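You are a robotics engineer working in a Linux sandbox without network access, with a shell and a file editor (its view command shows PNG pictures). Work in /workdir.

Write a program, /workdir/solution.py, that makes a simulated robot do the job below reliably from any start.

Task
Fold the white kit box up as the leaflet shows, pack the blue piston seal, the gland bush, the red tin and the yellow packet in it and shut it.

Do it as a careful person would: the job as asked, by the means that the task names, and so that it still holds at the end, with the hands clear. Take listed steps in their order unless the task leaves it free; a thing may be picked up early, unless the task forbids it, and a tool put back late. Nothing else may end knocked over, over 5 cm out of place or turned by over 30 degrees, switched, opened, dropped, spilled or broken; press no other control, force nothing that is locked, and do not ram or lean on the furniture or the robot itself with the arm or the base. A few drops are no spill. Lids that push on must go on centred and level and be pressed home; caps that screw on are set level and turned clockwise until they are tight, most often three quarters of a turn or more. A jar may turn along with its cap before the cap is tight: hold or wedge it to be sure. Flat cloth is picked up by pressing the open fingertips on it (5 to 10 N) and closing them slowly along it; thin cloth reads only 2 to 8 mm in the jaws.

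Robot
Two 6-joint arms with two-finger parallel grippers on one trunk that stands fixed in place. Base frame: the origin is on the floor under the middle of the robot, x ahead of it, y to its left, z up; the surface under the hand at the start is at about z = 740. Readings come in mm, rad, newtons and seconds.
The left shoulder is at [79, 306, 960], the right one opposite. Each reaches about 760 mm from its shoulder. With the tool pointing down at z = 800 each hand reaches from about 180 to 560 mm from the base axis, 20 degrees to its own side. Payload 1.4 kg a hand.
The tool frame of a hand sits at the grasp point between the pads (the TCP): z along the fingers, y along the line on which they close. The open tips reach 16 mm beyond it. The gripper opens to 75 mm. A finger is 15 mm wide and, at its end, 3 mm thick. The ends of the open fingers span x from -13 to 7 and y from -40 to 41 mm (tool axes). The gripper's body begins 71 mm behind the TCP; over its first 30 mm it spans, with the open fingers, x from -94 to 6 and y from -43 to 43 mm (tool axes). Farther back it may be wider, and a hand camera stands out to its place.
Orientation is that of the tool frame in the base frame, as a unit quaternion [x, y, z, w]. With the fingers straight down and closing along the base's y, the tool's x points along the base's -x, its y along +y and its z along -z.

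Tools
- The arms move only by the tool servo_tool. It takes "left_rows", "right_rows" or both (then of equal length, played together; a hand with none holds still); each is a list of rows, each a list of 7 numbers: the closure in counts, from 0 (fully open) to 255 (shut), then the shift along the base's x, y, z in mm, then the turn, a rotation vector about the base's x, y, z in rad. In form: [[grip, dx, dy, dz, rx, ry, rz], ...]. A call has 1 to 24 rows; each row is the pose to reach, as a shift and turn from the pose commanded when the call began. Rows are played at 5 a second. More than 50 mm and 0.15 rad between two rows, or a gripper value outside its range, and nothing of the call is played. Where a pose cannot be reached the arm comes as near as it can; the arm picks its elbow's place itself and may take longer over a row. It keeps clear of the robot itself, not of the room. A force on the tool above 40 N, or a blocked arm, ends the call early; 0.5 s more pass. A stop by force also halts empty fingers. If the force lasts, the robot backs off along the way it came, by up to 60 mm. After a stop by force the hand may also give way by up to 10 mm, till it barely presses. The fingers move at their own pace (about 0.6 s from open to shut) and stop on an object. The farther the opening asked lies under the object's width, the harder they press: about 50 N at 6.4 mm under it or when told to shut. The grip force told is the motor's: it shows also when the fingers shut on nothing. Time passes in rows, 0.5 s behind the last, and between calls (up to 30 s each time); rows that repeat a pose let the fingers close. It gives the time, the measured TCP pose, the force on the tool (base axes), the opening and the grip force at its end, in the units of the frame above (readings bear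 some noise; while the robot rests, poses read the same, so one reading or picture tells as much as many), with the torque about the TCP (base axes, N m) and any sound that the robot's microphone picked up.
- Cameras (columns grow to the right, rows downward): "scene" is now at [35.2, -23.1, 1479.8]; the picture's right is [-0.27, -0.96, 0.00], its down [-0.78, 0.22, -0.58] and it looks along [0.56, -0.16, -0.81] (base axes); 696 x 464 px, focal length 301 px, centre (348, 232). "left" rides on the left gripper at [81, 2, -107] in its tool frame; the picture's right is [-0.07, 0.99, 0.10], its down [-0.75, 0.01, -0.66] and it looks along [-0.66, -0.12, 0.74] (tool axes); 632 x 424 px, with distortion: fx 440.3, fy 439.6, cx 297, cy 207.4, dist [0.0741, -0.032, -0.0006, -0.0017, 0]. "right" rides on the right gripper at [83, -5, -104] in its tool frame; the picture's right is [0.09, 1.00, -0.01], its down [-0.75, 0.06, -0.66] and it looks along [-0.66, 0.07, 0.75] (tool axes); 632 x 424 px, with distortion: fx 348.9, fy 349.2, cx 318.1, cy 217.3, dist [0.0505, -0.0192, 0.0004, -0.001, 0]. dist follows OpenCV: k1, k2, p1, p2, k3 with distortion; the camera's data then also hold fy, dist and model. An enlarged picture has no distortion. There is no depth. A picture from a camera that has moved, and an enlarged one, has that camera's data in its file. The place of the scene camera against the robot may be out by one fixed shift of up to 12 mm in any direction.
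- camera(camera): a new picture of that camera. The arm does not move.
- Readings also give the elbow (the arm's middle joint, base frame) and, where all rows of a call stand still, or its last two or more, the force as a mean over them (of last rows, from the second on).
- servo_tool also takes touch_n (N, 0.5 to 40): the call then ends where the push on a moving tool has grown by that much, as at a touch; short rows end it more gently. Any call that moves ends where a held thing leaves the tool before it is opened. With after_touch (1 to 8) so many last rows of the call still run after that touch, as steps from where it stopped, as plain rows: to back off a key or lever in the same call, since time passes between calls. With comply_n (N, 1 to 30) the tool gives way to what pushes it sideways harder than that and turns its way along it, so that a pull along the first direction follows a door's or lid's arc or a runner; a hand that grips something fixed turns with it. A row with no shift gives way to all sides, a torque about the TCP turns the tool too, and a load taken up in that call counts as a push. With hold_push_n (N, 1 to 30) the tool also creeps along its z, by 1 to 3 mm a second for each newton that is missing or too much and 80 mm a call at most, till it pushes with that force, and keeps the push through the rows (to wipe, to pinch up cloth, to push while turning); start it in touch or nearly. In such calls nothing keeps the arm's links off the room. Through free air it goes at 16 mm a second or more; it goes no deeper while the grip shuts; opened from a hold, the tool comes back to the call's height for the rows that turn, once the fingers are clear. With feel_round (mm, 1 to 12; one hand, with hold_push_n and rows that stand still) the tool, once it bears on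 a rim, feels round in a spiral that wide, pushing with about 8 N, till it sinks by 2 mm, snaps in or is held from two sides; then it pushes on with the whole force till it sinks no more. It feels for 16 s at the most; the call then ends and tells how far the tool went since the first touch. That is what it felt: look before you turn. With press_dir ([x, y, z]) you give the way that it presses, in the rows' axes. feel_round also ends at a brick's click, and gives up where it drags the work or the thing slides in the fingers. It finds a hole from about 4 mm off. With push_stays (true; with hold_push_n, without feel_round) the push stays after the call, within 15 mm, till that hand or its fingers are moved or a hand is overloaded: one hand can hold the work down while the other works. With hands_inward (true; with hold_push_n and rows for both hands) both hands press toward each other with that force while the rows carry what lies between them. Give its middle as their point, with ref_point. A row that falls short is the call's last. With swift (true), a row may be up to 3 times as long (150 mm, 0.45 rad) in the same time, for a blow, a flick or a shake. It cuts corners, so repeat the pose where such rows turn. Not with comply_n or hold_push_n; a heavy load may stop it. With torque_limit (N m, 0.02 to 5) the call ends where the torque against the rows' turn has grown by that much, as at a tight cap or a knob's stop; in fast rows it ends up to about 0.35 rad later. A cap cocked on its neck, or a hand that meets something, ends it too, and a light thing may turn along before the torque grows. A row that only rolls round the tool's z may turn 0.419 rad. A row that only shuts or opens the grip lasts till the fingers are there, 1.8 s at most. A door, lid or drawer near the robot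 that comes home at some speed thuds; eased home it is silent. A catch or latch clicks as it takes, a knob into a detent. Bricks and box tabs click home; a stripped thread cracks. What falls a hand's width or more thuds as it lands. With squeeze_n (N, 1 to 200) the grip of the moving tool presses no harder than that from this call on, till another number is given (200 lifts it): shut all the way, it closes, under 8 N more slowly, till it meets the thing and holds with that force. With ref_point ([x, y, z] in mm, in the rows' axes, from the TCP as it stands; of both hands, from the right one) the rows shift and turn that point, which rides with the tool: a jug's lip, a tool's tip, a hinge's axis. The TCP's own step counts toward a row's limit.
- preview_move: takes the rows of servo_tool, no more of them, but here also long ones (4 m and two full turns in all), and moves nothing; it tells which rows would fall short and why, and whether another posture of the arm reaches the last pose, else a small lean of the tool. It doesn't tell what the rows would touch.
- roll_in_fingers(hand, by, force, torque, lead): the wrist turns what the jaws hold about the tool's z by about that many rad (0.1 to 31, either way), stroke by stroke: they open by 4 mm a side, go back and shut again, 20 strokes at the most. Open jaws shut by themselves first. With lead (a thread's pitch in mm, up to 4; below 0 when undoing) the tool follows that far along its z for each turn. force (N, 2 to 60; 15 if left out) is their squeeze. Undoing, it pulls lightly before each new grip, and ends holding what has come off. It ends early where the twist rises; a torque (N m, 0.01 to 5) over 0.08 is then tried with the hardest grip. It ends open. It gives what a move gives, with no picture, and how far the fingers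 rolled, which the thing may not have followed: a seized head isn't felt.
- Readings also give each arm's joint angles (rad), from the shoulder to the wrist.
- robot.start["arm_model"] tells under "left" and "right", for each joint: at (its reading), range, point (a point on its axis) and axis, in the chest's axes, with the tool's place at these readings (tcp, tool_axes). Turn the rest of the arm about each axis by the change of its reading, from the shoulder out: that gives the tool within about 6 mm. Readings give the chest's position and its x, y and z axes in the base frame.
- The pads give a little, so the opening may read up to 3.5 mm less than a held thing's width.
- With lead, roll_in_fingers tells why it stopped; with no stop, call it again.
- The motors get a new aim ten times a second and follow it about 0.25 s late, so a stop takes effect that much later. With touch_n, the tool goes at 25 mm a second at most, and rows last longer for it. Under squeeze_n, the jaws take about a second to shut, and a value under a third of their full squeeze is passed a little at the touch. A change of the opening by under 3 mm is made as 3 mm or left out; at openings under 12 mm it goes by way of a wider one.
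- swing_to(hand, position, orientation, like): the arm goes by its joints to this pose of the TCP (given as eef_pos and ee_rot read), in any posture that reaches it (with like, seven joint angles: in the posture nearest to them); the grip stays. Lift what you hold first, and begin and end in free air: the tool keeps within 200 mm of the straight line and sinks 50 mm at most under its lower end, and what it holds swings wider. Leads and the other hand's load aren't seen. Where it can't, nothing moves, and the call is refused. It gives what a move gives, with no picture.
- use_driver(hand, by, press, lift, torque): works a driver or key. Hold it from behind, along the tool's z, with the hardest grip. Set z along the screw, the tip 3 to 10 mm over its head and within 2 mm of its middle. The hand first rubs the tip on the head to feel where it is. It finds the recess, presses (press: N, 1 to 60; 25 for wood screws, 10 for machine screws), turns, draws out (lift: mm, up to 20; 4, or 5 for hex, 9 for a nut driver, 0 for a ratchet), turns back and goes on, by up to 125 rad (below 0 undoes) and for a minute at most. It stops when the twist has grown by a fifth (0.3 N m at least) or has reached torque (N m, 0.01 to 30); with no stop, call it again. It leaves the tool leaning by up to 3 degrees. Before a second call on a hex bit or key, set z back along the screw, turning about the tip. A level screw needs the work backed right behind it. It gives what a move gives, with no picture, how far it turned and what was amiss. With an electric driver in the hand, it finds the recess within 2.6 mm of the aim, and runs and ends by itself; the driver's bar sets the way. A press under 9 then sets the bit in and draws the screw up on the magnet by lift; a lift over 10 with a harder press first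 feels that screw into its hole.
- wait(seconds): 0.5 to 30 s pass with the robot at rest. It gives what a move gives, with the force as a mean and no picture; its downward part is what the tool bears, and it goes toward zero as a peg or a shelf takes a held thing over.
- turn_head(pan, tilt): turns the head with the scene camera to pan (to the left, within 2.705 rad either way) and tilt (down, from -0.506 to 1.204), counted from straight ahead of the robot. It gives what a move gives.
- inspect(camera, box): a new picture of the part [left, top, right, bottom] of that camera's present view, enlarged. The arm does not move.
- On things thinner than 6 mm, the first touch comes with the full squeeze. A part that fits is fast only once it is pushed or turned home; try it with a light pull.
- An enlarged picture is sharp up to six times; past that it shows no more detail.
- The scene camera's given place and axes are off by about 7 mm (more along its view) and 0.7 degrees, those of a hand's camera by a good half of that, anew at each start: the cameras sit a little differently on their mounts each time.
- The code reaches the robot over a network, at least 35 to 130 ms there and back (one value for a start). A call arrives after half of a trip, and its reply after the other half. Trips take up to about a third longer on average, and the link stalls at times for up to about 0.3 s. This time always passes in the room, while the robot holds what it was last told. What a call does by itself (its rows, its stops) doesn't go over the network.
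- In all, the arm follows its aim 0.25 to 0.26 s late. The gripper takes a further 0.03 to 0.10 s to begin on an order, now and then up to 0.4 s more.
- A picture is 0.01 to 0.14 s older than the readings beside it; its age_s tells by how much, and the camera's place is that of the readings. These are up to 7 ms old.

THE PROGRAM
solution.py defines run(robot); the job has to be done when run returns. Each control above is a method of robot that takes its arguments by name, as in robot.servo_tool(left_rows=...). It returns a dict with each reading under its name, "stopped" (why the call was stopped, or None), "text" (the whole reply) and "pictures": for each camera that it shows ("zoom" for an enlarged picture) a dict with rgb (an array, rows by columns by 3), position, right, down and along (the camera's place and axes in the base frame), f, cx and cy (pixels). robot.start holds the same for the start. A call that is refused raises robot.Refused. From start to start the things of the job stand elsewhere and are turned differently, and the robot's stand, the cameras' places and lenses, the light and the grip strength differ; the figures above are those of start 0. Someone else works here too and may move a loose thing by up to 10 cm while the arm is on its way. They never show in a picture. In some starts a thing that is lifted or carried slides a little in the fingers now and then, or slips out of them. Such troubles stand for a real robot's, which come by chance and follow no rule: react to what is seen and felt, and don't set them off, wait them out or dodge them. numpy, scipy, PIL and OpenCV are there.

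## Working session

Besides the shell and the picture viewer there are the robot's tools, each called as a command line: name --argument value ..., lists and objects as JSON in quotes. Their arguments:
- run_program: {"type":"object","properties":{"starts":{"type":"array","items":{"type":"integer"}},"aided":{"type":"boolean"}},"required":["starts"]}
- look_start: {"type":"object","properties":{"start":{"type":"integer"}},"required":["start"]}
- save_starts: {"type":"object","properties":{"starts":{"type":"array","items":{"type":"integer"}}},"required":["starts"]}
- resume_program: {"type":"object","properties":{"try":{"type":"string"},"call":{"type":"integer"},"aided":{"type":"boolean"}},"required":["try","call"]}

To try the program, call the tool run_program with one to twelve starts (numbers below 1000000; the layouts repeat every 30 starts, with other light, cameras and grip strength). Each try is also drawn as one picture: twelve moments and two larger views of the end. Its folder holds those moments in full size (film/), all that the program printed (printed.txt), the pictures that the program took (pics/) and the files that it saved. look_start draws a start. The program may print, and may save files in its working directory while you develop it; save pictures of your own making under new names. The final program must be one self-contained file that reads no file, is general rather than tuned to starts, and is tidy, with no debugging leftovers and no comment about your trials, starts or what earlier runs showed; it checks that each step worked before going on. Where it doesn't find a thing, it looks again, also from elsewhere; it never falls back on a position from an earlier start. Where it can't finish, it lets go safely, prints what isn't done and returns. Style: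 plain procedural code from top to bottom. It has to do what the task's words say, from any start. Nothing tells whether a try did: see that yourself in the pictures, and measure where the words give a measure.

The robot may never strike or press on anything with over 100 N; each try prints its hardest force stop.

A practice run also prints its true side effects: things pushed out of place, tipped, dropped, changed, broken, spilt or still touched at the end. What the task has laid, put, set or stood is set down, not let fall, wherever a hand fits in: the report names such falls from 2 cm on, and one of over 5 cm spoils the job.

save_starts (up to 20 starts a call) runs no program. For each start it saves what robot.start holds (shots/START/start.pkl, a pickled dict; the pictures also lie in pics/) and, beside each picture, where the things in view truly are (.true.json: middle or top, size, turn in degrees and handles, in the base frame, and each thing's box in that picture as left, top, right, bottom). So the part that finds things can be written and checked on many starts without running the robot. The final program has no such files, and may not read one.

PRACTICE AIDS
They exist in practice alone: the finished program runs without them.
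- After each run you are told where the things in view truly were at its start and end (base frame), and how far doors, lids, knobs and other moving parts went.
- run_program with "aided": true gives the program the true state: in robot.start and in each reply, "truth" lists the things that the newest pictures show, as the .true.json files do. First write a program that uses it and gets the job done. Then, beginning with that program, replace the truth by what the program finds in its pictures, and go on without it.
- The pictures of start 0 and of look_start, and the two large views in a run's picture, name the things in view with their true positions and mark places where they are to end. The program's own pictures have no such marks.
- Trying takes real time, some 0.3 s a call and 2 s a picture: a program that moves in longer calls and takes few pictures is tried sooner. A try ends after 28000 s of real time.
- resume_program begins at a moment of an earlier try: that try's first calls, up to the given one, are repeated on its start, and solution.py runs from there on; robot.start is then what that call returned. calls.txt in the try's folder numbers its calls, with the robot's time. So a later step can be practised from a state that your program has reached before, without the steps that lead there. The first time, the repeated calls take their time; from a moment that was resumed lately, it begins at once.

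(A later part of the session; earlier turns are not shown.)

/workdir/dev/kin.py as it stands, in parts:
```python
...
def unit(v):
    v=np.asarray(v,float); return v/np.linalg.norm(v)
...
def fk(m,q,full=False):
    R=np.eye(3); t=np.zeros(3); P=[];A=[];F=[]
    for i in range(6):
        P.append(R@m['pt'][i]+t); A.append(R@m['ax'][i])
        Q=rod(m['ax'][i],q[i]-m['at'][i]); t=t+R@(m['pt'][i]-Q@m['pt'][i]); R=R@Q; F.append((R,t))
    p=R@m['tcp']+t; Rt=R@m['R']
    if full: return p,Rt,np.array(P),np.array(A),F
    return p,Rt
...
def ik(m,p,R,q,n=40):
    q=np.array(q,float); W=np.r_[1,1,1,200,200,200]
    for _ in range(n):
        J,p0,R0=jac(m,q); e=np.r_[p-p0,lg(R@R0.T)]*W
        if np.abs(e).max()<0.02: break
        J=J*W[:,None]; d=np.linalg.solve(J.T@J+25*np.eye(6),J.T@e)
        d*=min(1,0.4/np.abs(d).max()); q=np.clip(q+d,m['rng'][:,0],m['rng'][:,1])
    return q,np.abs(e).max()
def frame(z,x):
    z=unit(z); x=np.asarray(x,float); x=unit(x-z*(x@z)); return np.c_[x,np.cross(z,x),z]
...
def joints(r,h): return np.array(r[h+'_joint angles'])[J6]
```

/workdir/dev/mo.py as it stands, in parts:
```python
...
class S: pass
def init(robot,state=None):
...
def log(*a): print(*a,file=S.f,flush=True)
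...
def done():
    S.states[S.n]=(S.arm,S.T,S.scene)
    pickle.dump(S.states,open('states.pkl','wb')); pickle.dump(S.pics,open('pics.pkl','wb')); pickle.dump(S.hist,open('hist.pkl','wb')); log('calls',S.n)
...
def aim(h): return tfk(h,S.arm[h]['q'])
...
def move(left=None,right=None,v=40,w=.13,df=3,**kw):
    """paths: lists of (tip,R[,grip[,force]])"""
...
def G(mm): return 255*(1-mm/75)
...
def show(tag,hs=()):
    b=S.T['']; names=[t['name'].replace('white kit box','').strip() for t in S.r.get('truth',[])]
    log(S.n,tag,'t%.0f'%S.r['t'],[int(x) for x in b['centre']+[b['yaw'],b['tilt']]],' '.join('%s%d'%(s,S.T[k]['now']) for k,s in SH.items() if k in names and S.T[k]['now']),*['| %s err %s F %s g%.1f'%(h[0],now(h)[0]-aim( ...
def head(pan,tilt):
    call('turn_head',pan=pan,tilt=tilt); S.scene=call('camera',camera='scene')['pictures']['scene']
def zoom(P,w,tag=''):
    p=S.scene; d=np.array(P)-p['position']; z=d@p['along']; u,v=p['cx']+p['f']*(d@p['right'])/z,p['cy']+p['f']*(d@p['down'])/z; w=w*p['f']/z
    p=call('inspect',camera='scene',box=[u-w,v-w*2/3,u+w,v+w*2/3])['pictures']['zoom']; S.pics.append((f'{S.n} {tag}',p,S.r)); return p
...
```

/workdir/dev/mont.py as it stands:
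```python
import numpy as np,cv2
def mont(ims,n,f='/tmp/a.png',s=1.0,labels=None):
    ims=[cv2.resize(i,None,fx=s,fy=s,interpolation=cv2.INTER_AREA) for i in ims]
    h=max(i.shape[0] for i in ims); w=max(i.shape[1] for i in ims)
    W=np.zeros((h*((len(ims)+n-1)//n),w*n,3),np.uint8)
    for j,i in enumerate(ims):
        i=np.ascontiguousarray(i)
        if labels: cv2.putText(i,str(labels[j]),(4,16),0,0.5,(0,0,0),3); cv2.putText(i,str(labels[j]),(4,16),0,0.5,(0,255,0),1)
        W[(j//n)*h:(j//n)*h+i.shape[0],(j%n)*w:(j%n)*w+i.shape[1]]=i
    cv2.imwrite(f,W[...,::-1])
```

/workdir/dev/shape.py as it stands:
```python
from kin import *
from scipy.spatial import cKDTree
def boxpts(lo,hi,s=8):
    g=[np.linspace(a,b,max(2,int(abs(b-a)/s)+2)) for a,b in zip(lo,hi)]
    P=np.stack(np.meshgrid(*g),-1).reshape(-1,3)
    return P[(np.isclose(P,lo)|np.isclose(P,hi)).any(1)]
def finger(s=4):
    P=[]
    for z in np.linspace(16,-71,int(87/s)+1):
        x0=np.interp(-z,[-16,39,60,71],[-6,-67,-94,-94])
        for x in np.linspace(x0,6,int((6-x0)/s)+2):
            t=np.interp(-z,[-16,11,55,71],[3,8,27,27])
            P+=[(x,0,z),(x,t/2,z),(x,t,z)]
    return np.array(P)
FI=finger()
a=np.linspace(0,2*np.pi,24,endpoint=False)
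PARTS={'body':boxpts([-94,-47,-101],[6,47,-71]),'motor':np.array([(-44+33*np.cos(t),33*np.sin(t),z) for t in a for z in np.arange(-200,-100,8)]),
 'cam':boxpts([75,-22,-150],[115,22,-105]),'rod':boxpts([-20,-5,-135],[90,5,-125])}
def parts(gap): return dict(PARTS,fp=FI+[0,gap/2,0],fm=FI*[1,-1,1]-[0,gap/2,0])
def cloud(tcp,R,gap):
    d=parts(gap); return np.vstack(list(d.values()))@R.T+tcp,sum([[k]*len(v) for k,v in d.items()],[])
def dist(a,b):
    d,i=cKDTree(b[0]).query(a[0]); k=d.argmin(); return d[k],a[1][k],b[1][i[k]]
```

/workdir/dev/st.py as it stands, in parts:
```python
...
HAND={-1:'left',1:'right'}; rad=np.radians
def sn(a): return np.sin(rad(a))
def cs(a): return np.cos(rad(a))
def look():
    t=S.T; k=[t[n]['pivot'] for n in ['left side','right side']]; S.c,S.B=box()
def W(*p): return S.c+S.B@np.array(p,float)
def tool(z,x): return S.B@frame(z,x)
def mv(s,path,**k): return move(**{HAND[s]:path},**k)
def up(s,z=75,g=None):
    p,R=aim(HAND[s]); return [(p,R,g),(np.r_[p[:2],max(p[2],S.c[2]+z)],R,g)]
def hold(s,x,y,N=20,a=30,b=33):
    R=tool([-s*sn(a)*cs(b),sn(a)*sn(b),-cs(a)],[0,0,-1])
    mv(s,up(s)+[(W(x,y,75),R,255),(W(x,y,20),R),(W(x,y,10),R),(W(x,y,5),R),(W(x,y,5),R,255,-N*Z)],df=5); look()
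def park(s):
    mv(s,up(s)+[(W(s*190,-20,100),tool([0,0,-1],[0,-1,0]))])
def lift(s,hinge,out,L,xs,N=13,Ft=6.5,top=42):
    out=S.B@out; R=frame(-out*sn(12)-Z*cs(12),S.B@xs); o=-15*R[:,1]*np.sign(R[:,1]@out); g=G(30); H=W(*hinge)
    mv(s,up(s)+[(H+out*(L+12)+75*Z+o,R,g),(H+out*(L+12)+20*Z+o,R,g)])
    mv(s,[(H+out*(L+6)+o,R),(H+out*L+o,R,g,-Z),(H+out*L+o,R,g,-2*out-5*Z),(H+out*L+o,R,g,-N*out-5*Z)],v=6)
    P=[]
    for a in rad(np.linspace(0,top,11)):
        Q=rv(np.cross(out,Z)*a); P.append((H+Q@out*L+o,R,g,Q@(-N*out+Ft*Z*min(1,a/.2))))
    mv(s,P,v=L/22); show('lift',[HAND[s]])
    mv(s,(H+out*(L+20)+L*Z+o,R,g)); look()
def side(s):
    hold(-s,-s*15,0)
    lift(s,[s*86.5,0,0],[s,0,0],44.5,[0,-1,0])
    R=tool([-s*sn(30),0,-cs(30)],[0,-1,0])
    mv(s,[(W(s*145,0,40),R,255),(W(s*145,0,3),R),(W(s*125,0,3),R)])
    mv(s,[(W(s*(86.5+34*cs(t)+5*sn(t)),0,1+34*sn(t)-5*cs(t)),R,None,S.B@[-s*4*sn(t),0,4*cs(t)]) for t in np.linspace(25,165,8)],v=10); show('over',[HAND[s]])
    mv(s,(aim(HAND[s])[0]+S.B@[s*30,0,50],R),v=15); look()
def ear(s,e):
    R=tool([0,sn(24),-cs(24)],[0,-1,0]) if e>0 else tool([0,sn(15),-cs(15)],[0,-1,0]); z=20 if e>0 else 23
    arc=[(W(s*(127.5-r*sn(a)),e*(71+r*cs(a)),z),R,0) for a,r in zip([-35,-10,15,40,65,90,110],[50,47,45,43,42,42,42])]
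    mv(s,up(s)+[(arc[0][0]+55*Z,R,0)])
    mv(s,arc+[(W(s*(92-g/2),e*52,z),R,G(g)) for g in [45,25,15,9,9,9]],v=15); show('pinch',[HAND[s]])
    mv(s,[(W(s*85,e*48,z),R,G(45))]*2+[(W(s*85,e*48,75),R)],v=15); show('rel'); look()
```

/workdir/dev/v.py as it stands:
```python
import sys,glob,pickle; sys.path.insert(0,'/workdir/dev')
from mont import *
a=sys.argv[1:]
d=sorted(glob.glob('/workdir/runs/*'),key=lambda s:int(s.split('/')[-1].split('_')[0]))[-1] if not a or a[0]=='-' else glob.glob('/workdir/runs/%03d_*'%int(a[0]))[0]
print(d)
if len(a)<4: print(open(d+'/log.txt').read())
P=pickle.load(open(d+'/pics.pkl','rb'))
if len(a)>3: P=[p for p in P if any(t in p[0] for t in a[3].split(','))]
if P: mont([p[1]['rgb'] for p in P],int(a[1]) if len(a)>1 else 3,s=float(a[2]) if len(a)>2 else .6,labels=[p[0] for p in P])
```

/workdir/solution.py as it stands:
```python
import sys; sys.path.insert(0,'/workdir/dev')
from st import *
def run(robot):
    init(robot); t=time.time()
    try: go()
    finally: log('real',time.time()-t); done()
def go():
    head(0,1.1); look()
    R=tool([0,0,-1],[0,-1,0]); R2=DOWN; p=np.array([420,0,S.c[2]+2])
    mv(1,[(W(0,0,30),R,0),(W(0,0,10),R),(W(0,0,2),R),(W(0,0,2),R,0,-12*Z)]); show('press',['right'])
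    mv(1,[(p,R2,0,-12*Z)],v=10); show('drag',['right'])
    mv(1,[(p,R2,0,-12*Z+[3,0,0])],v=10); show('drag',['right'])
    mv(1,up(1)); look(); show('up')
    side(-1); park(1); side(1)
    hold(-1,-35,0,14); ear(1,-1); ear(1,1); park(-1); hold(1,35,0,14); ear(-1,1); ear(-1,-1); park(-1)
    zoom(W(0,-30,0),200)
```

View /tmp/a.png

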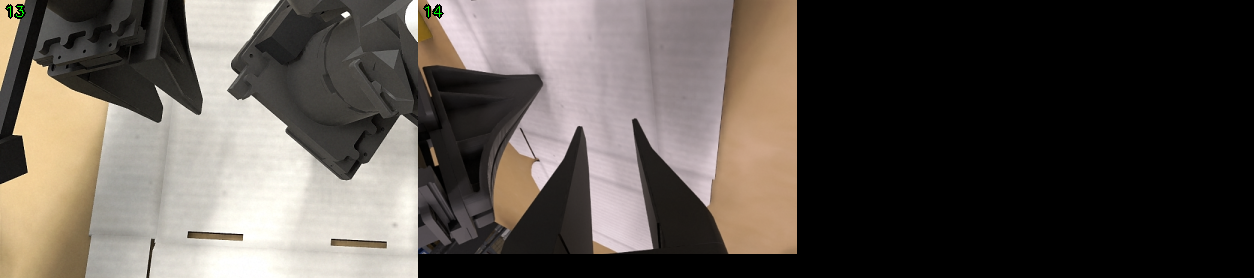

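```bash
cd /workdir; python3 -c "
import pickle
print([p[0] for p in pickle.load(open('runs/011_start16/pics.pkl','rb'))])"; python3 dev/v.py 11 4 0.45 " " | head -1; grep -v '^[-0-9.]*$' runs/011_start16/log.txt | cut -c1-110 | head -14; sed -n 8,18p runs/011_start16/solution.py | cut -c1-200
```

```text
['8 25', '11 25 1.9', '14 25 6.8', '17 25 10.6', '21 10', '24 10 1.6', '27 10 7.6', '30 10 9.3', '34 0', '37 0 -0.0', '40 0 -0.0', '43 0 0.0', '47 40', '50 40 1.4', '53 40 5.3', '56 40 8.3']
/workdir/runs/011_start16
6 push 25 t10 [361, 7, 735, -92, 0] LB0 | l err [ 0.3 -4.3 -0.5] F [-0.9 10.4  6. ] g30.4
9    up 4 t12 [361, 7, 735, -92, 0] L1 LB0 | l err [ 0.5 -4.7 -0.2] F [-0.3  8.4 -1.5] g30.7
12    up 8 t16 [361, 7, 735, -92, 0] L6 LB0 | l err [ 1.  -4.8  0.8] F [ 1.8  8.1 -2.2] g30.7
15    up 12 t21 [361, 6, 735, -92, 0] L10 LB0 | l err [ 0.8 -4.8  0.5] F [ 2.6  9.4 -1.4] g30.7
18 rel t26 [361, 6, 735, -92, 0] LB0
20 push 10 t30 [361, 6, 735, -92, 0] LB0 | l err [-0.1 -5.7 -0.6] F [-1.4  9.8  4.6] g30.7
22    up 4 t31 [361, 6, 735, -92, 0] L1 LB0 | l err [ 0.4 -6.1 -0.8] F [ 2.3  8.5 -1.8] g31.0
25    up 8 t36 [361, 6, 735, -92, 0] L7 LB0 | l err [ 0.2 -6.1  0.8] F [ 1.1  9.3 -2.3] g30.7
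28    up 12 t41 [361, 6, 735, -92, 0] L9 LB0 | l err [ 0.5 -5.6 -1.1] F [ 0.4  9.4 -2.4] g30.7
31 rel t46 [361, 6, 735, -92, 0] LB0
33 push 0 t50 [361, 6, 735, -92, 0] LB0 | l err [ 1.9 -6.5  0.7] F [-1.7  9.1  4.7] g30.7
35    up 4 t51 [361, 6, 735, -92, 0] LB0 | l err [ 10.4 -56.5  11.8] F [ 2.2 -0.2 -2.2] g29.9
38    up 8 t56 [361, 6, 735, -92, 0] LB0 | l err [ 13.9 -60.7  14.5] F [ 0.9 -0.3 -2. ] g29.9
41    up 12 t60 [361, 6, 735, -92, 0] LB0 | l err [ 13.9 -60.6  12. ] F [ 1.1  0.6 -2.1] g29.9
    c,B=box(); W=lambda *p:c+B@np.array(p,float)
    for tilt in [25,10,0,40]:
        t=np.radians(tilt)
        RL=frame(B@[np.sin(t),0,-np.cos(t)],B@[0,-1,0]); o=RL@[0,-15,0]; g=G(30)
        move(left=(W(-145,0,25)+o,RL,g))
        move(left=[(W(-138,0,0)+o,RL),(W(-132,0,0)+o,RL,g,-1*Z),(W(-132,0,0)+o,RL,g,B@[2,0,-4]),(W(-131,0,0)+o,RL,g,B@[10,0,-4])],v=6); show(f'push {tilt}',['left'])
        hzoom('left',[3,15,14],53,f'{tilt}')
        for a in [4,8,12]:
            t=np.radians(a); n=np.array([np.sin(t),0,np.cos(t)]); u=np.array([-np.cos(t),0,np.sin(t)])
            move(left=(W(-86.5,0,-1)+B@u*44.5+o,RL,g,B@(-10*u+3*n)),v=2); show('   up %d'%a,['left']); log(S.T['left side']['now'])
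            wait(3); log(S.T['left side']['now'])
```

View /tmp/a.png

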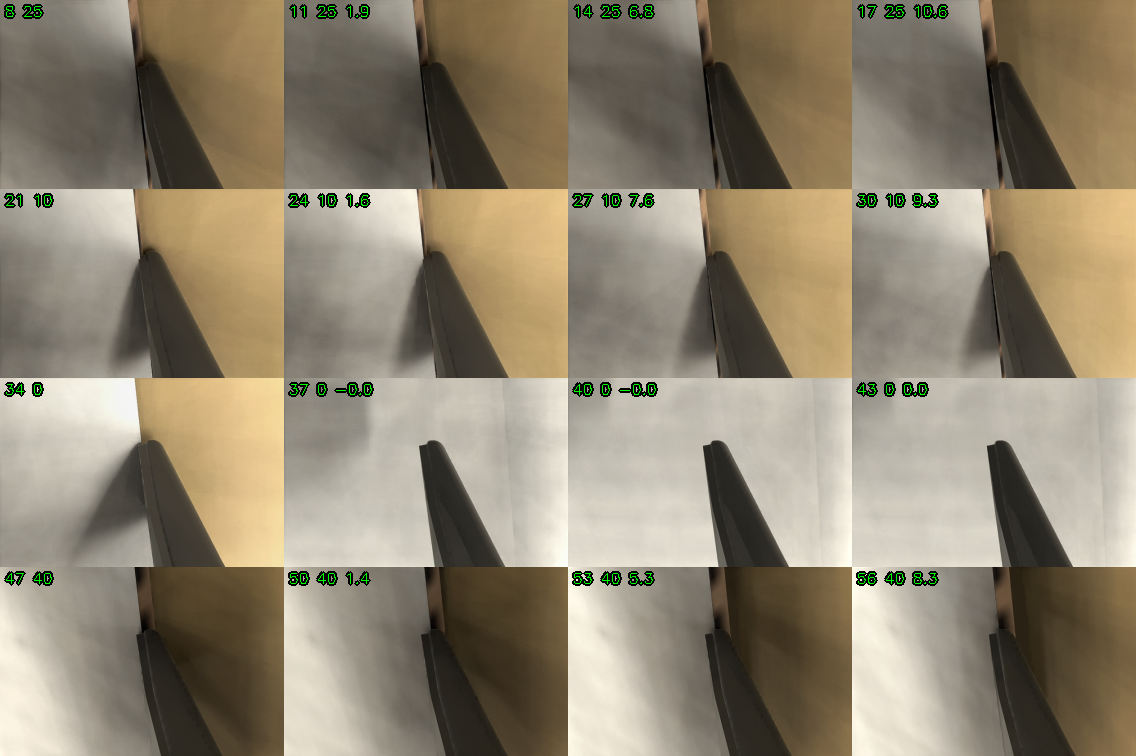

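```bash
cd /workdir; python3 - <<'E'
s=open('dev/st.py').read()
a=s.index('def lift'); b=s.index('def side')
s=s[:a]+'''def lift(s,hinge,out,L,xs,N=14,Ft=6.5,top=40,tilt=24,down=4,tag=''):
    out=S.B@out; R=frame(-out*sn(tilt)-Z*cs(tilt),S.B@xs); o=-10*R[:,1]*np.sign(R[:,1]@out); g=G(20); H=W(*hinge)
    hp,hR=aim(HAND[-s]); hF=S.arm[HAND[-s]]['F']
    far=np.linalg.norm((aim(HAND[s])[0]-H-out*L)[:2])>40
    P=(up(s)+[(H+out*(L+12)+75*Z+o,R,g)] if far else [])+[(H+out*(L+10)+z*Z+o,R,g) for z in (20,12,6)]
    P+=[(H+out*(L+7)+o,R),(H+out*(L+7)+o,R,g,-down*Z),(H+out*L+o,R,g,-2*out-down*Z),(H+out*L+o,R,g,-N*out-down*Z)]
    for a in rad(np.r_[0,np.linspace(0,top,int(top/4)+1)]):
        Q=rv(np.cross(out,Z)*a); P.append((H+Q@out*L+o,R,g,Q@(-N*out+Ft*Z*min(1,a/.2))))
    r=move(**{HAND[s]:P,HAND[-s]:[(hp,hR,None,hF-(.5*p[3]*[1,1,0] if len(p)>3 else 0)) for p in P]}); show('lift'+tag,[HAND[s]])
    move(**{HAND[s]:[(P[-1][0]+out*8,R),(H+out*(L+20)+(L*sn(top)+8)*Z+o,R,g)],HAND[-s]:(hp,hR,None,hF)},df=6); look()
'''+s[b:]
open('dev/st.py','w').write(s)
E
cat > solution.py <<'E'
import sys; sys.path.insert(0,'/workdir/dev')
from st import *
def run(robot):
    init(robot); t=time.time()
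    try: go()
    finally: log('real',time.time()-t); done()
def go():
    log(np.degrees(S.arm['left']['m']['rng']).round().tolist())
    head(0,1.1); look()
    R=tool([0,0,-1],[0,-1,0]); R2=DOWN; p=np.array([420,0,S.c[2]+2])
    mv(1,[(W(0,0,30),R,0),(W(0,0,10),R),(W(0,0,2),R),(W(0,0,2),R,0,-7*Z)]); show('press',['right'])
    mv(1,[(W(0,0,2),R,0,-7*Z+[4.2,0,0]),(p,R2,0,-7*Z+[4.2,0,0]),(p,R2,0,-7*Z+[4.2,0,0])],v=10); show('drag',['right'])
    mv(1,up(1)); look(); show('up')
    for s in (-1,1):
        hold(-s,-s*15,0,28); show('hold',[HAND[-s]])
        for tilt in (14,24,34):
            for N in (10,14,18):
                lift(s,[s*86.5,0,0],[s,0,0],44.5,[0,-1,0],N=N,tilt=tilt,top=10,tag=f' {tilt} {N}')
        park(-s)
E
```

```text
(no output)
```

run_program --starts '[16]' --aided true

```text
start 16: the program ran to its end; ended at 126 s after 45 calls; force stops 0; side effects: none; picture: runs/017_start16/film.png
truly, at the start (base frame, mm): white kit box middle [361.0, 7.0, 735.0], turned -92.0 degrees; blue piston seal middle [283.0, 229.0, 742.0], turned 62.0 degrees; white kit box inside top [363.0, 7.0, 737.0], turned -92.0 degrees; gland bush middle [517.0, 226.0, 742.0], turned -103.0 degrees; red tin middle [344.0, -291.0, 743.0], turned -123.0 degrees; yellow packet middle [295.0, -184.0, 743.0], turned -99.0 degrees; white kit box left front ear middle [266.0, 120.0, 735.0], turned to -0.0 degrees (shut 90.0, open 0.0); white kit box right side middle [357.0, -102.0, 735.0], turned to 0.0 degrees (shut 90.0, open 0.0); white kit box left side middle [365.0, 116.0, 735.0], turned to 0.0 degrees (shut 90.0, open 0.0); white kit box right front ear middle [257.0, -98.0, 735.0], turned to -0.0 degrees (shut 90.0, open 0.0);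 white kit box front wall middle [264.0, 11.0, 735.0], turned to -0.0 degrees (shut 90.0, open 0.0); white kit box wall top middle [238.0, 12.0, 735.0], turned to -0.0 degrees (shut 90.0, open 0.0); white kit box right back ear middle [453.0, -106.0, 735.0], turned to 0.0 degrees (shut 90.0, open 0.0); white kit box inner wall middle [213.0, 13.0, 735.0], turned to 0.0 degrees (shut 90.0, open 0.0); white kit box left back ear middle [461.0, 112.0, 735.0], turned to 0.0 degrees (shut 90.0, open 0.0); white kit box back wall middle [458.0, 3.0, 735.0], turned to -0.0 degrees (shut 90.0, open 0.0)
truly, at the end (base frame, mm): white kit box middle [417.0, 3.0, 735.0], turned -92.0 degrees; blue piston seal middle [283.0, 229.0, 742.0], turned 62.0 degrees; white kit box inside top [418.0, 3.0, 737.0], turned -92.0 degrees; gland bush middle [517.0, 226.0, 742.0], turned -103.0 degrees; red tin middle [344.0, -291.0, 743.0], turned -123.0 degrees; yellow packet middle [295.0, -184.0, 743.0], turned -99.0 degrees; white kit box right side middle [413.0, -104.0, 744.0], turned to 23.5 degrees (shut 90.0, open 0.0); white kit box right back ear middle [509.0, -108.0, 744.0], turned to 0.0 degrees (shut 90.0, open 0.0); white kit box right front ear middle [313.0, -101.0, 744.0], turned to 0.0 degrees (shut 90.0, open 0.0); white kit box left side middle [421.0, 112.0, 735.0], turned to 0.0 degrees (shut 90.0, open 0.0); white kit box left front ear middle [321.0, 115.0, 735.0], turned to 0.1 degrees (shut 90.0, open 0.0); white kit box front wall middle [320.0, 6.0, 735.0], turned to 0.1 degrees (shut 90.0, open 0.0); white kit box back wall middle [513.0, -1.0, 735.0], turned to -0.0 degrees (shut 90.0, open 0.0); white kit box left back ear middle [517.0, 108.0, 735.0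], turned to 0.2 degrees (shut 90.0, open 0.0); white kit box wall top middle [294.0, 7.0, 735.0], turned to -0.0 degrees (shut 90.0, open 0.0); white kit box right lid wing middle [604.0, -103.0, 735.0], turned to 0.0 degrees (shut 90.0, open 0.0)
truly, parts that move: white kit box left front ear turns from 90 (shut) to 0 (open) degrees: -0 at the start, -0 to 0.1 on the way, 0.1 at the end; white kit box right side turns from 90 (shut) to 0 (open) degrees: 0 at the start, 0 to 52.6 on the way, 23.5 at the end; white kit box left side turns from 90 (shut) to 0 (open) degrees: 0 at the start, 0 to 13.7 on the way, 0 at the end; white kit box right front ear turns from 90 (shut) to 0 (open) degrees: -0 at the start, -0 to -0 on the way, 0 at the end; white kit box front wall turns from 90 (shut) to 0 (open) degrees: -0 at the start, -0 to 0.1 on the way, 0.1 at the end; white kit box wall top turns from 90 (shut) to 0 (open) degrees: -0 at the start, -0 to -0 on the way, -0 at the end; white kit box right back ear turns from 90 (shut) to 0 (open) degrees: 0 at the start, 0 to 0 on the way, 0 at the end; white kit box inner wall turns from 90 (shut) to 0 (open) degrees: 0 at the start, 0 to 0 on the way, -0 at the end
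```

```bash
cd /workdir; python3 dev/v.py - 1 1
```

```text
/workdir/runs/017_start16
[[-148.0, 173.0], [-88.0, 118.0], [2.0, 175.0], [-88.0, 88.0], [2.0, 178.0], [-118.0, 118.0]]
3 press t4 [361, 7, 735, -92, 0]  | r err [-2.3 -2.2 -1.6] F [0.4 0.4 8. ] g74.8
4 drag t6 [415, 5, 735, -92, 0]  | r err [10.2 -0.5 -1.4] F [-3.9 -1.3  4.7] g75.1
5 up t8 [416, 5, 735, -92, 0] 
6 hold t13 [416, 5, 735, -92, 0]  | r err [-14.2  -5.  -13. ] F [-0.4  1.6 25.7] g0.0
7 lift 14 10 t18 [416, 5, 735, -92, 0] L13 | l err [ 1.2 -6.7  3.3] F [ 0.7  9.5 -3.1] g21.5
9 lift 14 14 t23 [416, 5, 735, -92, 0] L13 | l err [ 2.3 -8.2  3.8] F [-0.2 14.1 -3.8] g21.8
11 lift 14 18 t29 [416, 5, 735, -92, 0] L12 | l err [-0.1 -9.7  3.5] F [ 1.  16.9 -1.5] g22.0
13 lift 24 10 t34 [416, 5, 735, -92, 0] L13 LB0 | l err [-1.5 -6.9  3.7] F [-2.2 10.8 -3. ] g21.5
15 lift 24 14 t39 [416, 5, 735, -92, 0] L13 LB0 | l err [ 0.6 -8.5  3.9] F [ 2.3 13.1 -2.8] g21.5
17 lift 24 18 t45 [416, 4, 735, -92, 0] L13 LB0 | l err [ 0.4 -8.8  4.4] F [ 0.1 16.  -1.4] g22.0
19 lift 34 10 t50 [416, 4, 735, -92, 0] LF0 LB0 | l err [ -8.4 -46.7  30.3] F [ 0.4  0.6 -1.4] g20.6
21 lift 34 14 t55 [416, 4, 735, -92, 0] L13 LF0 LB0 | l err [-4.1 -8.   6.6] F [-0.8 13.8 -2.1] g21.5
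23 lift 34 18 t61 [416, 3, 735, -92, 0] LF0 LB0 F0 | l err [-23.  -73.2  42. ] F [ 0.5  0.1 -0.5] g20.6
26 hold t72 [416, 3, 735, -92, 0] LF0 LB0 F0 | l err [-13.5   8.2 -10.4] F [-1.2 -0.5 27. ] g0.0
27 lift 14 10 t77 [416, 3, 735, -92, 0] R12 LF0 LB0 F0 | r err [-0.2  7.   2.3] F [ 0.  -8.5 -3.5] g20.9
29 lift 14 14 t82 [416, 3, 735, -92, 0] R16 LF0 LB0 F0 | r err [-0.1  9.2  5.6] F [  0.3 -13.3  -1.4] g21.2
31 lift 14 18 t87 [416, 3, 735, -92, 0] R14 LF0 LB0 F0 | r err [-0.3 10.   3. ] F [ -1.8 -16.2  -1.3] g21.5
33 lift 24 10 t93 [416, 3, 735, -92, 0] R15 LF0 LB0 F0 | r err [-1.8  7.   4. ] F [-0.4 -9.9 -3.2] g20.9
35 lift 24 14 t98 [416, 3, 735, -92, 0] R14 LF0 LB0 F0 | r err [0.7 8.6 3.7] F [  0.1 -13.9  -1.1] g20.9
37 lift 24 18 t103 [416, 3, 735, -92, 0] R18 LF0 LB0 F0 | r err [ 0.7 10.6  6.9] F [ -0.3 -16.   -0.5] g21.2
39 lift 34 10 t109 [416, 3, 735, -92, 0] R20 LF0 LB0 F0 | r err [-0.5  8.7  5.8] F [ 0.9 -7.9 -3.3] g20.6
41 lift 34 14 t114 [416, 3, 735, -92, 0] R24 LF0 LB0 F0 | r err [-1.7 11.6  7.8] F [ -1.3 -11.9  -0.9] g20.9
43 lift 34 18 t119 [416, 3, 735, -92, 0] R52 LF0 LB0 F0 | r err [-2.8 36.7  8.9] F [-0.3 -6.9 -7.5] g20.9
real 172.7784550189972
calls 45
```

```bash
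cd /workdir; python3 - <<'E'
s=open('dev/st.py').read()
s=s.replace("N=14,Ft=6.5,top=40,tilt=24","N=15,Ft=6.5,top=44,tilt=19")
a=s.index('def side')
s=s[:a]+'''def side(s):
    lift(s,[s*86.5,0,0],[s,0,0],44.5,[0,-1,0])
    R=tool([-s*sn(30),0,-cs(30)],[0,-1,0])
    mv(s,[(W(s*145,0,30),R,255),(W(s*145,0,12),R),(W(s*140,0,4),R),(W(s*125,0,4),R)]+[(W(s*(86.5+34*cs(t)+5*sn(t)),0,1+34*sn(t)-5*cs(t)),R,None,S.B@[-s*4*sn(t),0,4*cs(t)]) for t in np.linspace(25,165,11)]); show('over',[HAND[s]])
    mv(s,(aim(HAND[s])[0]+S.B@[s*30,0,50],R),v=15); look()
def ear(s,e,pic=False):
    R=tool([0,sn(24),-cs(24)],[0,-1,0]) if e>0 else tool([0,0,-1],[s*sn(35),cs(35),0]); z=18; r=44 if e>0 else 42
    arc=[(W(s*(90-r*sn(a)),e*(71+r*cs(a)),z),R,255) for a in np.linspace(-45,180,16)]
    mv(s,up(s)+[(arc[0][0]+55*Z,R,255)])
    mv(s,arc,v=20); show('ear',[HAND[s]])
    if pic: zoom(W(s*80,e*60,20),100)
    mv(s,[(arc[-2][0],R),(arc[-3][0]+55*Z,R)],v=20); show('rel'); look()
def front(s):
    lift(s,[s*15,-74,0],[0,-1,0],93.5,[s,0,0],N=12,Ft=4,top=56)
    R=tool([0,sn(19),-cs(19)],[s,0,0])
    mv(s,[(W(0,-175,50),R,255),(W(0,-170,15),R)]+[(W(0,-74-76*cs(t)-3*sn(t),76*sn(t)-3*cs(t)),R) for t in np.linspace(15,90,8)]); show('up',[HAND[s]]); zoom(W(0,-60,20),130)
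def roll(s):
    for k,t in enumerate([0,20,40,60,80,100,120,140,160,175]):
        tl=np.interp(t,[90,150],[19,0]); R=tool([0,sn(tl),-cs(tl)],[s,0,0]); y,z=-70+30*sn(t),45+30*cs(t)
        g=max(0,(y+76)/cs(tl)); f=np.interp(t,[0,20,90,150],[4,6,6,0])
        mv(s,(W(0,y-g/2*cs(tl),z-g/2*sn(tl)),R,G(g),S.B@[0,f*max(cs(t),.2),-f*sn(t)])); show('roll %d'%t,[HAND[s]])
        if k%2: zoom(W(0,-60,20),130)
'''
open('dev/st.py','w').write(s)
E
cat > solution.py <<'E'
import sys; sys.path.insert(0,'/workdir/dev')
from st import *
def run(robot):
    init(robot,('017_start16',6)); t=time.time()
    try: go()
    finally: log('real',time.time()-t); done()
def go():
    look(); side(-1); park(1); hold(-1,-15,0,28); side(1)
    hold(-1,-35,0,16); ear(1,-1,1); ear(1,1,1); park(-1); hold(1,35,0,16); ear(-1,1); ear(-1,-1); park(-1)
    zoom(W(0,-30,0),160)
    hold(1,20,20,28,b=20); show('held')
    front(-1); roll(-1)
E
```

```text
(no output)
```

resume_program --try "017_start16" --call 6 --aided true

```text
start 16: the program ran to its end; ended at 155 s after 70 calls; force stops 0; side effects: sk box is still touched; picture: runs/018_start16/film.png
truly, at the start (base frame, mm): white kit box middle [361.0, 7.0, 735.0], turned -92.0 degrees; blue piston seal middle [283.0, 229.0, 742.0], turned 62.0 degrees; white kit box inside top [363.0, 7.0, 737.0], turned -92.0 degrees; gland bush middle [517.0, 226.0, 742.0], turned -103.0 degrees; red tin middle [344.0, -291.0, 743.0], turned -123.0 degrees; yellow packet middle [295.0, -184.0, 743.0], turned -99.0 degrees; white kit box left front ear middle [266.0, 120.0, 735.0], turned to -0.0 degrees (shut 90.0, open 0.0); white kit box right side middle [357.0, -102.0, 735.0], turned to 0.0 degrees (shut 90.0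, open 0.0); white kit box left side middle [365.0, 116.0, 735.0], turned to 0.0 degrees (shut 90.0, open 0.0); white kit box right front ear middle [257.0, -98.0, 735.0], turned to -0.0 degrees (shut 90.0, open 0.0); white kit box front wall middle [264.0, 11.0, 735.0], turned to -0.0 degrees (shut 90.0, open 0.0); white kit box wall top middle [238.0, 12.0, 735.0], turned to -0.0 degrees (shut 90.0, open 0.0); white kit box right back ear middle [453.0, -106.0, 735.0], turned to 0.0 degrees (shut 90.0, open 0.0); white kit box inner wall middle [213.0, 13.0, 735.0], turned to 0.0 degrees (shut 90.0, open 0.0); white kit box left back ear middle [461.0, 112.0, 735.0], turned to 0.0 degrees (shut 90.0, open 0.0); white kit box back wall middle [458.0, 3.0, 735.0], turned to -0.0 degrees (shut 90.0, open 0.0)
truly, at the end (base frame, mm): white kit box middle [418.0, 4.0, 735.0], turned -93.0 degrees; blue piston seal middle [283.0, 229.0, 742.0], turned 62.0 degrees; white kit box inside top [420.0, 4.0, 737.0], turned -93.0 degrees; gland bush middle [517.0, 226.0, 742.0], turned -103.0 degrees; red tin middle [344.0, -291.0, 743.0], turned -123.0 degrees; yellow packet middle [295.0, -184.0, 743.0], turned -99.0 degrees; white kit box right side middle [413.0, -105.0, 736.0], turned to 3.4 degrees (shut 90.0, open 0.0); white kit box wall top middle [296.0, 10.0, 735.0], turned to 0.4 degrees (shut 90.0, open 0.0); white kit box inner wall middle [270.0, 11.0, 736.0], turned to 0.6 degrees (shut 90.0, open 0.0); white kit box front wall middle [322.0, 9.0, 735.0], turned to -0.0 degrees (shut 90.0, open 0.0); white kit box back wall middle [515.0, -1.0, 735.0], turned to 0.0 degrees (shut 90.0, open 0.0); white kit box left front ear middle [351.0, 83.0, 770.0],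 turned to 89.1 degrees (shut 90.0, open 0.0); white kit box right back ear middle [509.0, -110.0, 736.0], turned to 0.0 degrees (shut 90.0, open 0.0); white kit box right front ear middle [314.0, -100.0, 736.0], turned to 0.0 degrees (shut 90.0, open 0.0); white kit box left back ear middle [493.0, 79.0, 768.0], turned to 88.6 degrees (shut 90.0, open 0.0); white kit box left side middle [423.0, 103.0, 754.0], turned to 55.4 degrees (shut 90.0, open 0.0)
truly, parts that move: white kit box left front ear turns from 90 (shut) to 0 (open) degrees: -0 at the start, -3.5 to 172 on the way, 89.1 at the end; white kit box right side turns from 90 (shut) to 0 (open) degrees: 0 at the start, 0 to 20.3 on the way, 3.4 at the end; white kit box left side turns from 90 (shut) to 0 (open) degrees: 0 at the start, 0 to 136.6 on the way, 55.4 at the end; white kit box right front ear turns from 90 (shut) to 0 (open) degrees: -0 at the start, -0 to -0 on the way, 0 at the end; white kit box front wall turns from 90 (shut) to 0 (open) degrees: -0 at the start, -0 to 2.5 on the way, -0 at the end; white kit box wall top turns from 90 (shut) to 0 (open) degrees: -0 at the start, -0 to 3.7 on the way, 0.4 at the end; white kit box right back ear turns from 90 (shut) to 0 (open) degrees: 0 at the start, 0 to 0 on the way, 0 at the end; white kit box inner wall turns from 90 (shut) to 0 (open) degrees: 0 at the start, 0 to 3.4 on the way, 0.6 at the end
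```

```bash
cd /workdir; python3 dev/v.py - 3 .6
```

```text
/workdir/runs/018_start16
8 lift t21 [416, 5, 735, -92, 0] L69 LB0 | l err [ -0.9 -21.   11.6] F [1.5 7.2 6.2] g20.9
10 over t26 [416, 5, 735, -92, 0] L136 LF-3 LB-3 | l err [-1.7  8.   5.7] F [-3.1  4.4  8.2] g0.0
15 lift t45 [416, 5, 735, -92, 0] L69 R3 LF-1 LB-1 | r err [ 3.9 65.7 17.7] F [-0.4 -0.2 -0.8] g20.3
17 over t50 [416, 5, 735, -92, 0] L69 R3 LF-1 LB-1 | r err [ -5.3  -5.4 -10.7] F [-2.3 -0.6  0.1] g0.0
NOTE 21 right hand out of reach, approached as far as the arm can: row 10 (row 10: the arm would meet the other arm; short by 4.0 mm and 0.0 rad)
22 ear t65 [416, 5, 735, -92, 0] L69 R3 LF-1 LB-1 | r err [ -9.1 -12.8  -2.4] F [-0.7 -1.4  0.1] g0.0
NOTE 24 right hand out of reach, approached as far as the arm can: row 1 (row 1: the arm would meet the other arm; short by 19.0 mm and 0.017 rad)
25 rel t68 [416, 5, 735, -92, 0] L69 R3 LF-1 LB-1
NOTE 26 right hand out of reach, approached as far as the arm can: row 2 (row 2: the arm would meet the other arm; short by 33.0 mm and 0.017 rad)
NOTE 28 right hand out of reach, approached as far as the arm can: row 1 (row 1: the arm would meet the other arm; short by 11.0 mm and 0.14 rad)
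29 ear t73 [416, 5, 735, -92, 0] L69 R3 LF-1 LB-1 | r err [ -9.7 -12.5  -3. ] F [-0.5 -1.8 -0.2] g0.0
NOTE 31 right hand out of reach, approached as far as the arm can: row 1 (row 1: the arm would meet the other arm; short by 8.0 mm and 0.14 rad)
32 rel t75 [416, 5, 735, -92, 0] L69 R3 LF-1 LB-1
36 ear t91 [416, 5, 735, -92, 0] L61 R3 LF-1 LB172 | l err [ 2.3 -5.   2. ] F [ 1.9 -2.  -0.3] g0.0
37 rel t92 [416, 5, 735, -92, 0] L60 R3 LF-1 LB90
39 ear t101 [416, 5, 735, -92, 0] L55 R3 LF172 LB88 | l err [-1.3 -5.1  0.2] F [ 1.4 -2.1 -0.8] g0.0
40 rel t103 [416, 5, 735, -92, 0] L55 R3 LF92 LB88
43 held t112 [417, 5, 735, -92, 0] L55 R3 LF89 LB88
NOTE 45 left hand out of reach, approached as far as the arm can: row 8 (row 8: the arm would meet the other arm; short by 9.0 mm and 0.0 rad)
46 lift t121 [417, 5, 735, -92, 0] L55 R3 LF89 LB88 F2 T1 I0 | l err [-55.7  18.  -30.3] F [-10.7   0.3  -0.7] g20.9
NOTE 47 left hand out of reach, approached as far as the arm can: row 1 (row 1: the arm would meet the other arm; short by 18.0 mm and 0.017 rad)
NOTE 49 left hand out of reach, approached as far as the arm can: row 9 (row 9: the arm would meet the other arm; short by 11.0 mm and 0.0 rad)
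50 up t128 [419, 4, 735, -93, 0] L55 R3 LF89 LB88 T0 I0 | l err [-3.6  4.6 -3.5] F [-0.6  0.1 -1. ] g0.0
NOTE 52 left hand out of reach, approached as far as the arm can: row 1 (row 1: the arm would meet the other arm; short by 33.0 mm and 0.035 rad)
53 roll 0 t130 [419, 4, 735, -93, 0] L55 R3 LF89 LB88 T0 I0 | l err [-3.8  4.5 -3.2] F [ 0.8  0.5 -0.4] g4.1
NOTE 54 left hand out of reach, approached as far as the arm can: row 1 (row 1: the arm would meet the other arm; short by 50.0 mm and 0.07 rad)
55 roll 20 t133 [419, 4, 735, -93, 0] L55 R3 LF89 LB88 T0 I0 | l err [-1.2 -0.5 -1.7] F [-0.7 -0.7 -0.6] g11.9
NOTE 57 left hand out of reach, approached as far as the arm can: row 1 (row 1: the arm would meet the other arm; short by 51.0 mm and 0.07 rad)
58 roll 40 t136 [419, 4, 735, -93, 0] L55 R3 LF89 LB88 T0 I0 | l err [-3.3  5.9 -2.7] F [-0.5  0.8 -0.4] g22.0
NOTE 59 left hand out of reach, approached as far as the arm can: row 1 (row 1: the arm would meet the other arm; short by 42.0 mm and 0.017 rad)
60 roll 60 t138 [419, 4, 735, -93, 0] L55 R3 LF89 LB88 T0 I0 | l err [-1.5 -0.6 -2. ] F [ 1.  -0.5 -0.1] g29.9
NOTE 62 left hand out of reach, approached as far as the arm can: row 1 (row 1: the arm would meet the other arm; short by 41.0 mm and 0.017 rad)
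63 roll 80 t141 [419, 4, 735, -93, 0] L55 R3 LF89 LB88 T0 I0 | l err [-3.6  4.2 -2.5] F [ 0.1 -0.1  0.1] g36.0
NOTE 64 left hand out of reach, approached as far as the arm can: row 1 (row 1: the arm would meet the other arm; short by 40.0 mm and 0.07 rad)
65 roll 100 t144 [419, 4, 735, -93, 0] L55 R3 LF89 LB88 T0 I0 | l err [-1.6  1.8 -1.7] F [-0.6  0.  -0.9] g36.0
NOTE 67 left hand out of reach, approached as far as the arm can: row 1 (row 1: the arm would meet the other arm; short by 42.0 mm and 0.105 rad)
68 roll 120 t146 [418, 4, 735, -93, 0] L55 R3 LF89 LB88 T0 I0 | l err [-4.   4.3 -3. ] F [-0.5 -0.5 -0.9] g36.0
NOTE 69 left hand out of reach, approached as far as the arm can: row 1 (row 1: the arm would meet the other arm; short by 28.0 mm and 0.105 rad)
70 roll 140 t149 [418, 4, 735, -93, 0] L55 R3 LF89 LB88 T0 I0 | l err [-4.1  5.2 -3.4] F [ 0.   0.8 -0.6] g29.9
NOTE 72 left hand out of reach, approached as far as the arm can: row 1 (row 1: the arm would meet the other arm; short by 26.0 mm and 0.122 rad)
73 roll 160 t152 [418, 4, 735, -93, 0] L55 R3 LF89 LB88 T0 I0 | l err [-2.7  2.  -2.6] F [ 0.1  0.1 -0.1] g22.0
NOTE 74 left hand out of reach, approached as far as the arm can: row 1 (row 1: the arm would meet the other arm; short by 26.0 mm and 0.122 rad)
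75 roll 175 t155 [418, 4, 735, -93, 0] L55 R3 LF89 LB88 T0 I0 | l err [-2.6 -0.3 -1.6] F [-0.8  0.7 -0.9] g13.9
real 207.41498017311096
calls 76
```

View /tmp/a.png

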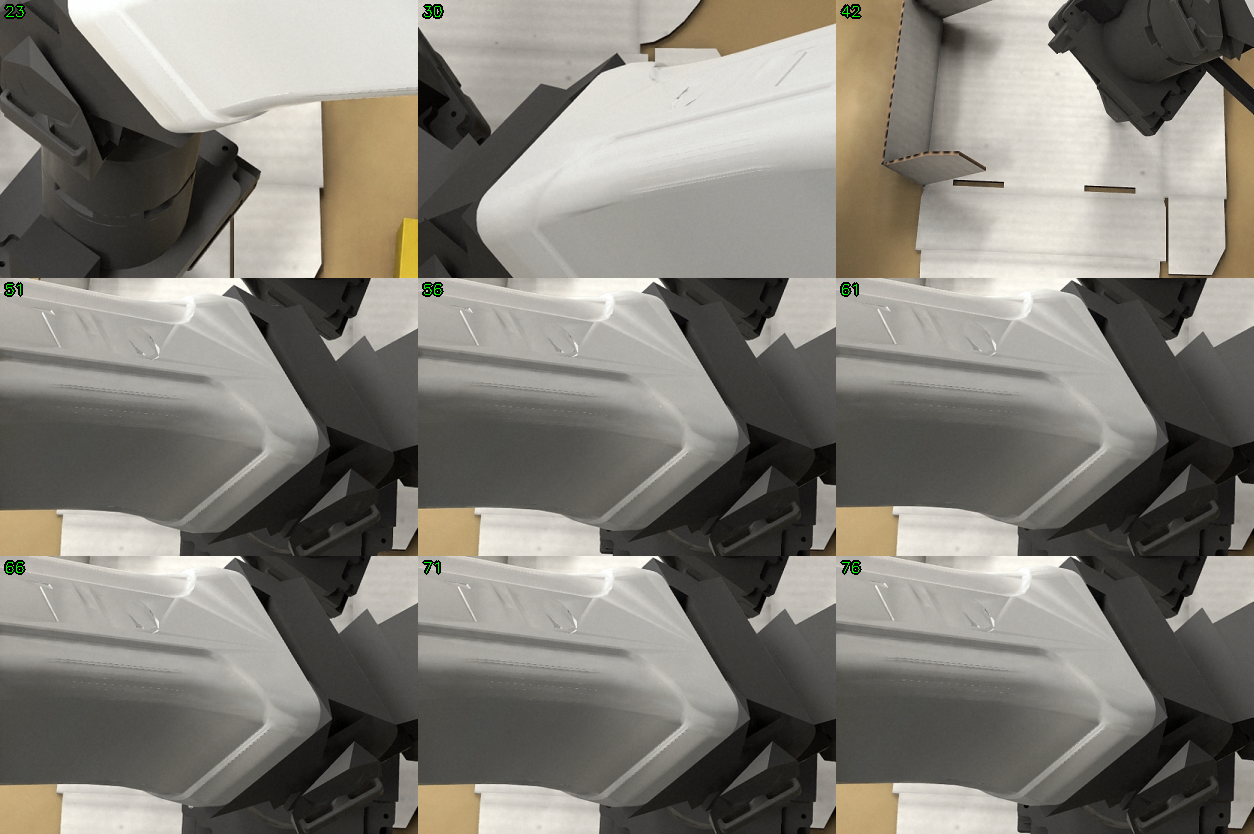

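```bash
cd /workdir; cat > dev/col.py <<'E'
from shape import *
def seg(a,b,n): return np.linspace(a,b,n)
def armcloud(m,q,gap):
    p,R,P,A,F=fk(m,q,True); d=parts(gap); out=[(k,v@R.T+p,0) for k,v in d.items()]
    el=P[2]; w1=P[3]; w2=p-R[:,2]*185
    out+=[('fore',seg(el,w1,14)+np.outer(np.interp(np.linspace(0,1,14),[0,.2,1],[0,45,0]),unit(np.cross(A[2],el-w1))*np.sign(np.cross(A[2],el-w1)[2])),33),('w1',seg(w1-A[3]*15,w1+A[3]*15,3),36),('w2',seg(w1,w2,5),33)]
    return np.vstack([o[1] for o in out]),np.concatenate([[o[2]]*len(o[1]) for o in out]),sum([[o[0]]*len(o[1]) for o in out],[])
def adist(a,b):
    best=(1e9,)
    for r in np.unique(b[1]):
        j=np.where(b[1]==r)[0]; d,i=cKDTree(b[0][j]).query(a[0]); d=d-r-a[1]; k=d.argmin(); best=min(best,(round(d[k]),a[2][k],b[2][j[i[k]]]))
    return best
E
cat > /tmp/c.py <<'E'
import sys,pickle,re; sys.path.insert(0,'/workdir/dev')
from col import *
np.set_printoptions(precision=0,suppress=True,linewidth=200)
D,m=pickle.load(open('/workdir/runs/015_start16/D.pkl','rb'))
l=m['left']; print((l['pt']-l['tcp'])@l['R'],(l['ax']@l['R']).round(2))
for tag,what,p,R,g in D:
    if len(tag)==3 and isinstance(tag[0],np.ndarray):
        a=armcloud(l,ik(l,p,R,l['at'])[0],75*(1-g/255)); r=m['right']; b=armcloud(r,ik(r,tag[0],tag[1],r['at'])[0],75*(1-tag[2]/255)); print(*adist(a,b),end='; ')
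print()
H=pickle.load(open('/workdir/runs/018_start16/hist.pkl','rb'))
for n,name,k,r in H:
    if 'other arm' in r['text'] or n in (10,36,39): print(n,*adist(*[armcloud(m[h],joints(r,h),r[h+'_finger_gap']) for h in m]),end='; ')
E
python3 /tmp/c.py
```

```text
[[ 251.  176.   25.]
 [ 234.  165.  -16.]
 [ 171.  128. -270.]
 [ -44.   -0. -240.]
 [ -78.  -20. -166.]
 [ -44.   -0. -131.]] [[ 0.  0.  1.]
 [-1.  1. -0.]
 [-1.  1. -0.]
 [-1.  1. -0.]
 [-1. -1. -0.]
 [ 0. -0. -1.]]
0 body fp; 0 fm body; 1 fm body; 1 body fp; -28 cam w2; 0 fm fp; 1 fm body; 1 fm fp; 0 fp fp; 1 fp fp; 0 fm fp; -1 cam w2; 0 fm fp; 0 fm fp; 1 fm fp; 1 fm fp; 1 body fp; 1 cam body; 0 fm fp; 1 fp fp; 1 body fp; 1 body fp; 1 fm body; 1 fm body; 0 fm fm; 1 fp fm; 1 body fm; 1 fm body; 0 fp body; 5 fm body; 1 fm body; 4 fm body; 1 fm body; 12 body fm; 1 fm body; 2 fm body; 20 body fp; 15 body fm; 0 body body; 26 body body; 25 body body; 1 fp fp; 1 body body; 1 fm body; 1 body fm; 1 body fp; 1 fm fp; 5 fp fm; 1 cam motor; 1 fm fm; 0 fp fm; 1 fp body; 1 fp fm; 1 body body; 1 cam body; 0 fm fm; 2 body fm; 1 body fm; 0 fm fm; 2 fm fm; 2 fp body; 1 body body; 1 body fm; 1 fp fm; 1 body fm; 3 body body; 10 body body; 1 fm body; 10 body w2; 2 body body; 1 cam fp; 4 fp body; 14 body fp; 32 body body; 2 fp body; 30 body body; 4 body body; 1 cam rod; 0 fm fp; 12 body w2; 5 body body; 29 fp body; 11 body body; 1 body body; 2 body body; 1 body fp; 8 body body; 9 body body; 0 rod fp; 7 body body; 1 fm fm; 1 fm fm; 0 fm fp; 0 fm fm; 1 body fm; 1 fm body; 0 fm fm; 1 fm body; 1 fm body; 1 fm fm; 0 rod motor; 0 fm fp; 0 fm fm; 0 fm fp; 1 body fm; 0 fm fm; 0 cam body; 1 body fm; 5 body fm; 2 cam body; 0 body fm; 1 fm body; 1 cam motor; 0 fm fp; 4 fm body; 0 fm body; 1 rod motor; 1 fp body; 1 fm body; 0 fm fp; 9 body body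; 3 body body; 1 fm fm; 1 fm body; 0 fm fm; 1 fp body; 0 fm fm; 1 body fm; 24 body fm; 0 fm fp; 0 fp body; 32 fm body; 1 fp fp; 1 body fp; 0 fp fp; 1 body rod; 4 fm fp; 1 fp fp; 0 fp fp; 2 body fp; 0 fp fp; 5 body body; 1 fm fp; 1 fp fp; 10 fp fp; 0 fp fp; 1 fm fp; 2 fm fp; 1 fm body; 5 body body; 0 fm fp; 2 body body; 2 body cam; 1 fm motor; 3 body body; 3 body body; 1 fm body; 2 body body; 1 fm body; 2 body body; 8 fp body; 12 body body; 2 fp body; 5 body body; 8 body body; 3 fm body; 6 body body; 1 fp cam; 0 fm body; 12 body body; 2 fm body; 25 body body; 1 fm body; 5 body body; 1 fm body; 
10 27 body fp; 21 35 body body; 24 35 body body; 26 34 body body; 28 35 body body; 31 35 body body; 36 29 body body; 39 14 body body; 45 81 body body; 47 81 body body; 49 59 body w2; 52 58 body w2; 54 58 body w2; 57 56 fp body; 59 53 fp body; 62 50 fp body; 64 50 fp body; 67 50 fp body; 69 53 fp body; 72 56 fp body; 74 58 body w2; 
```

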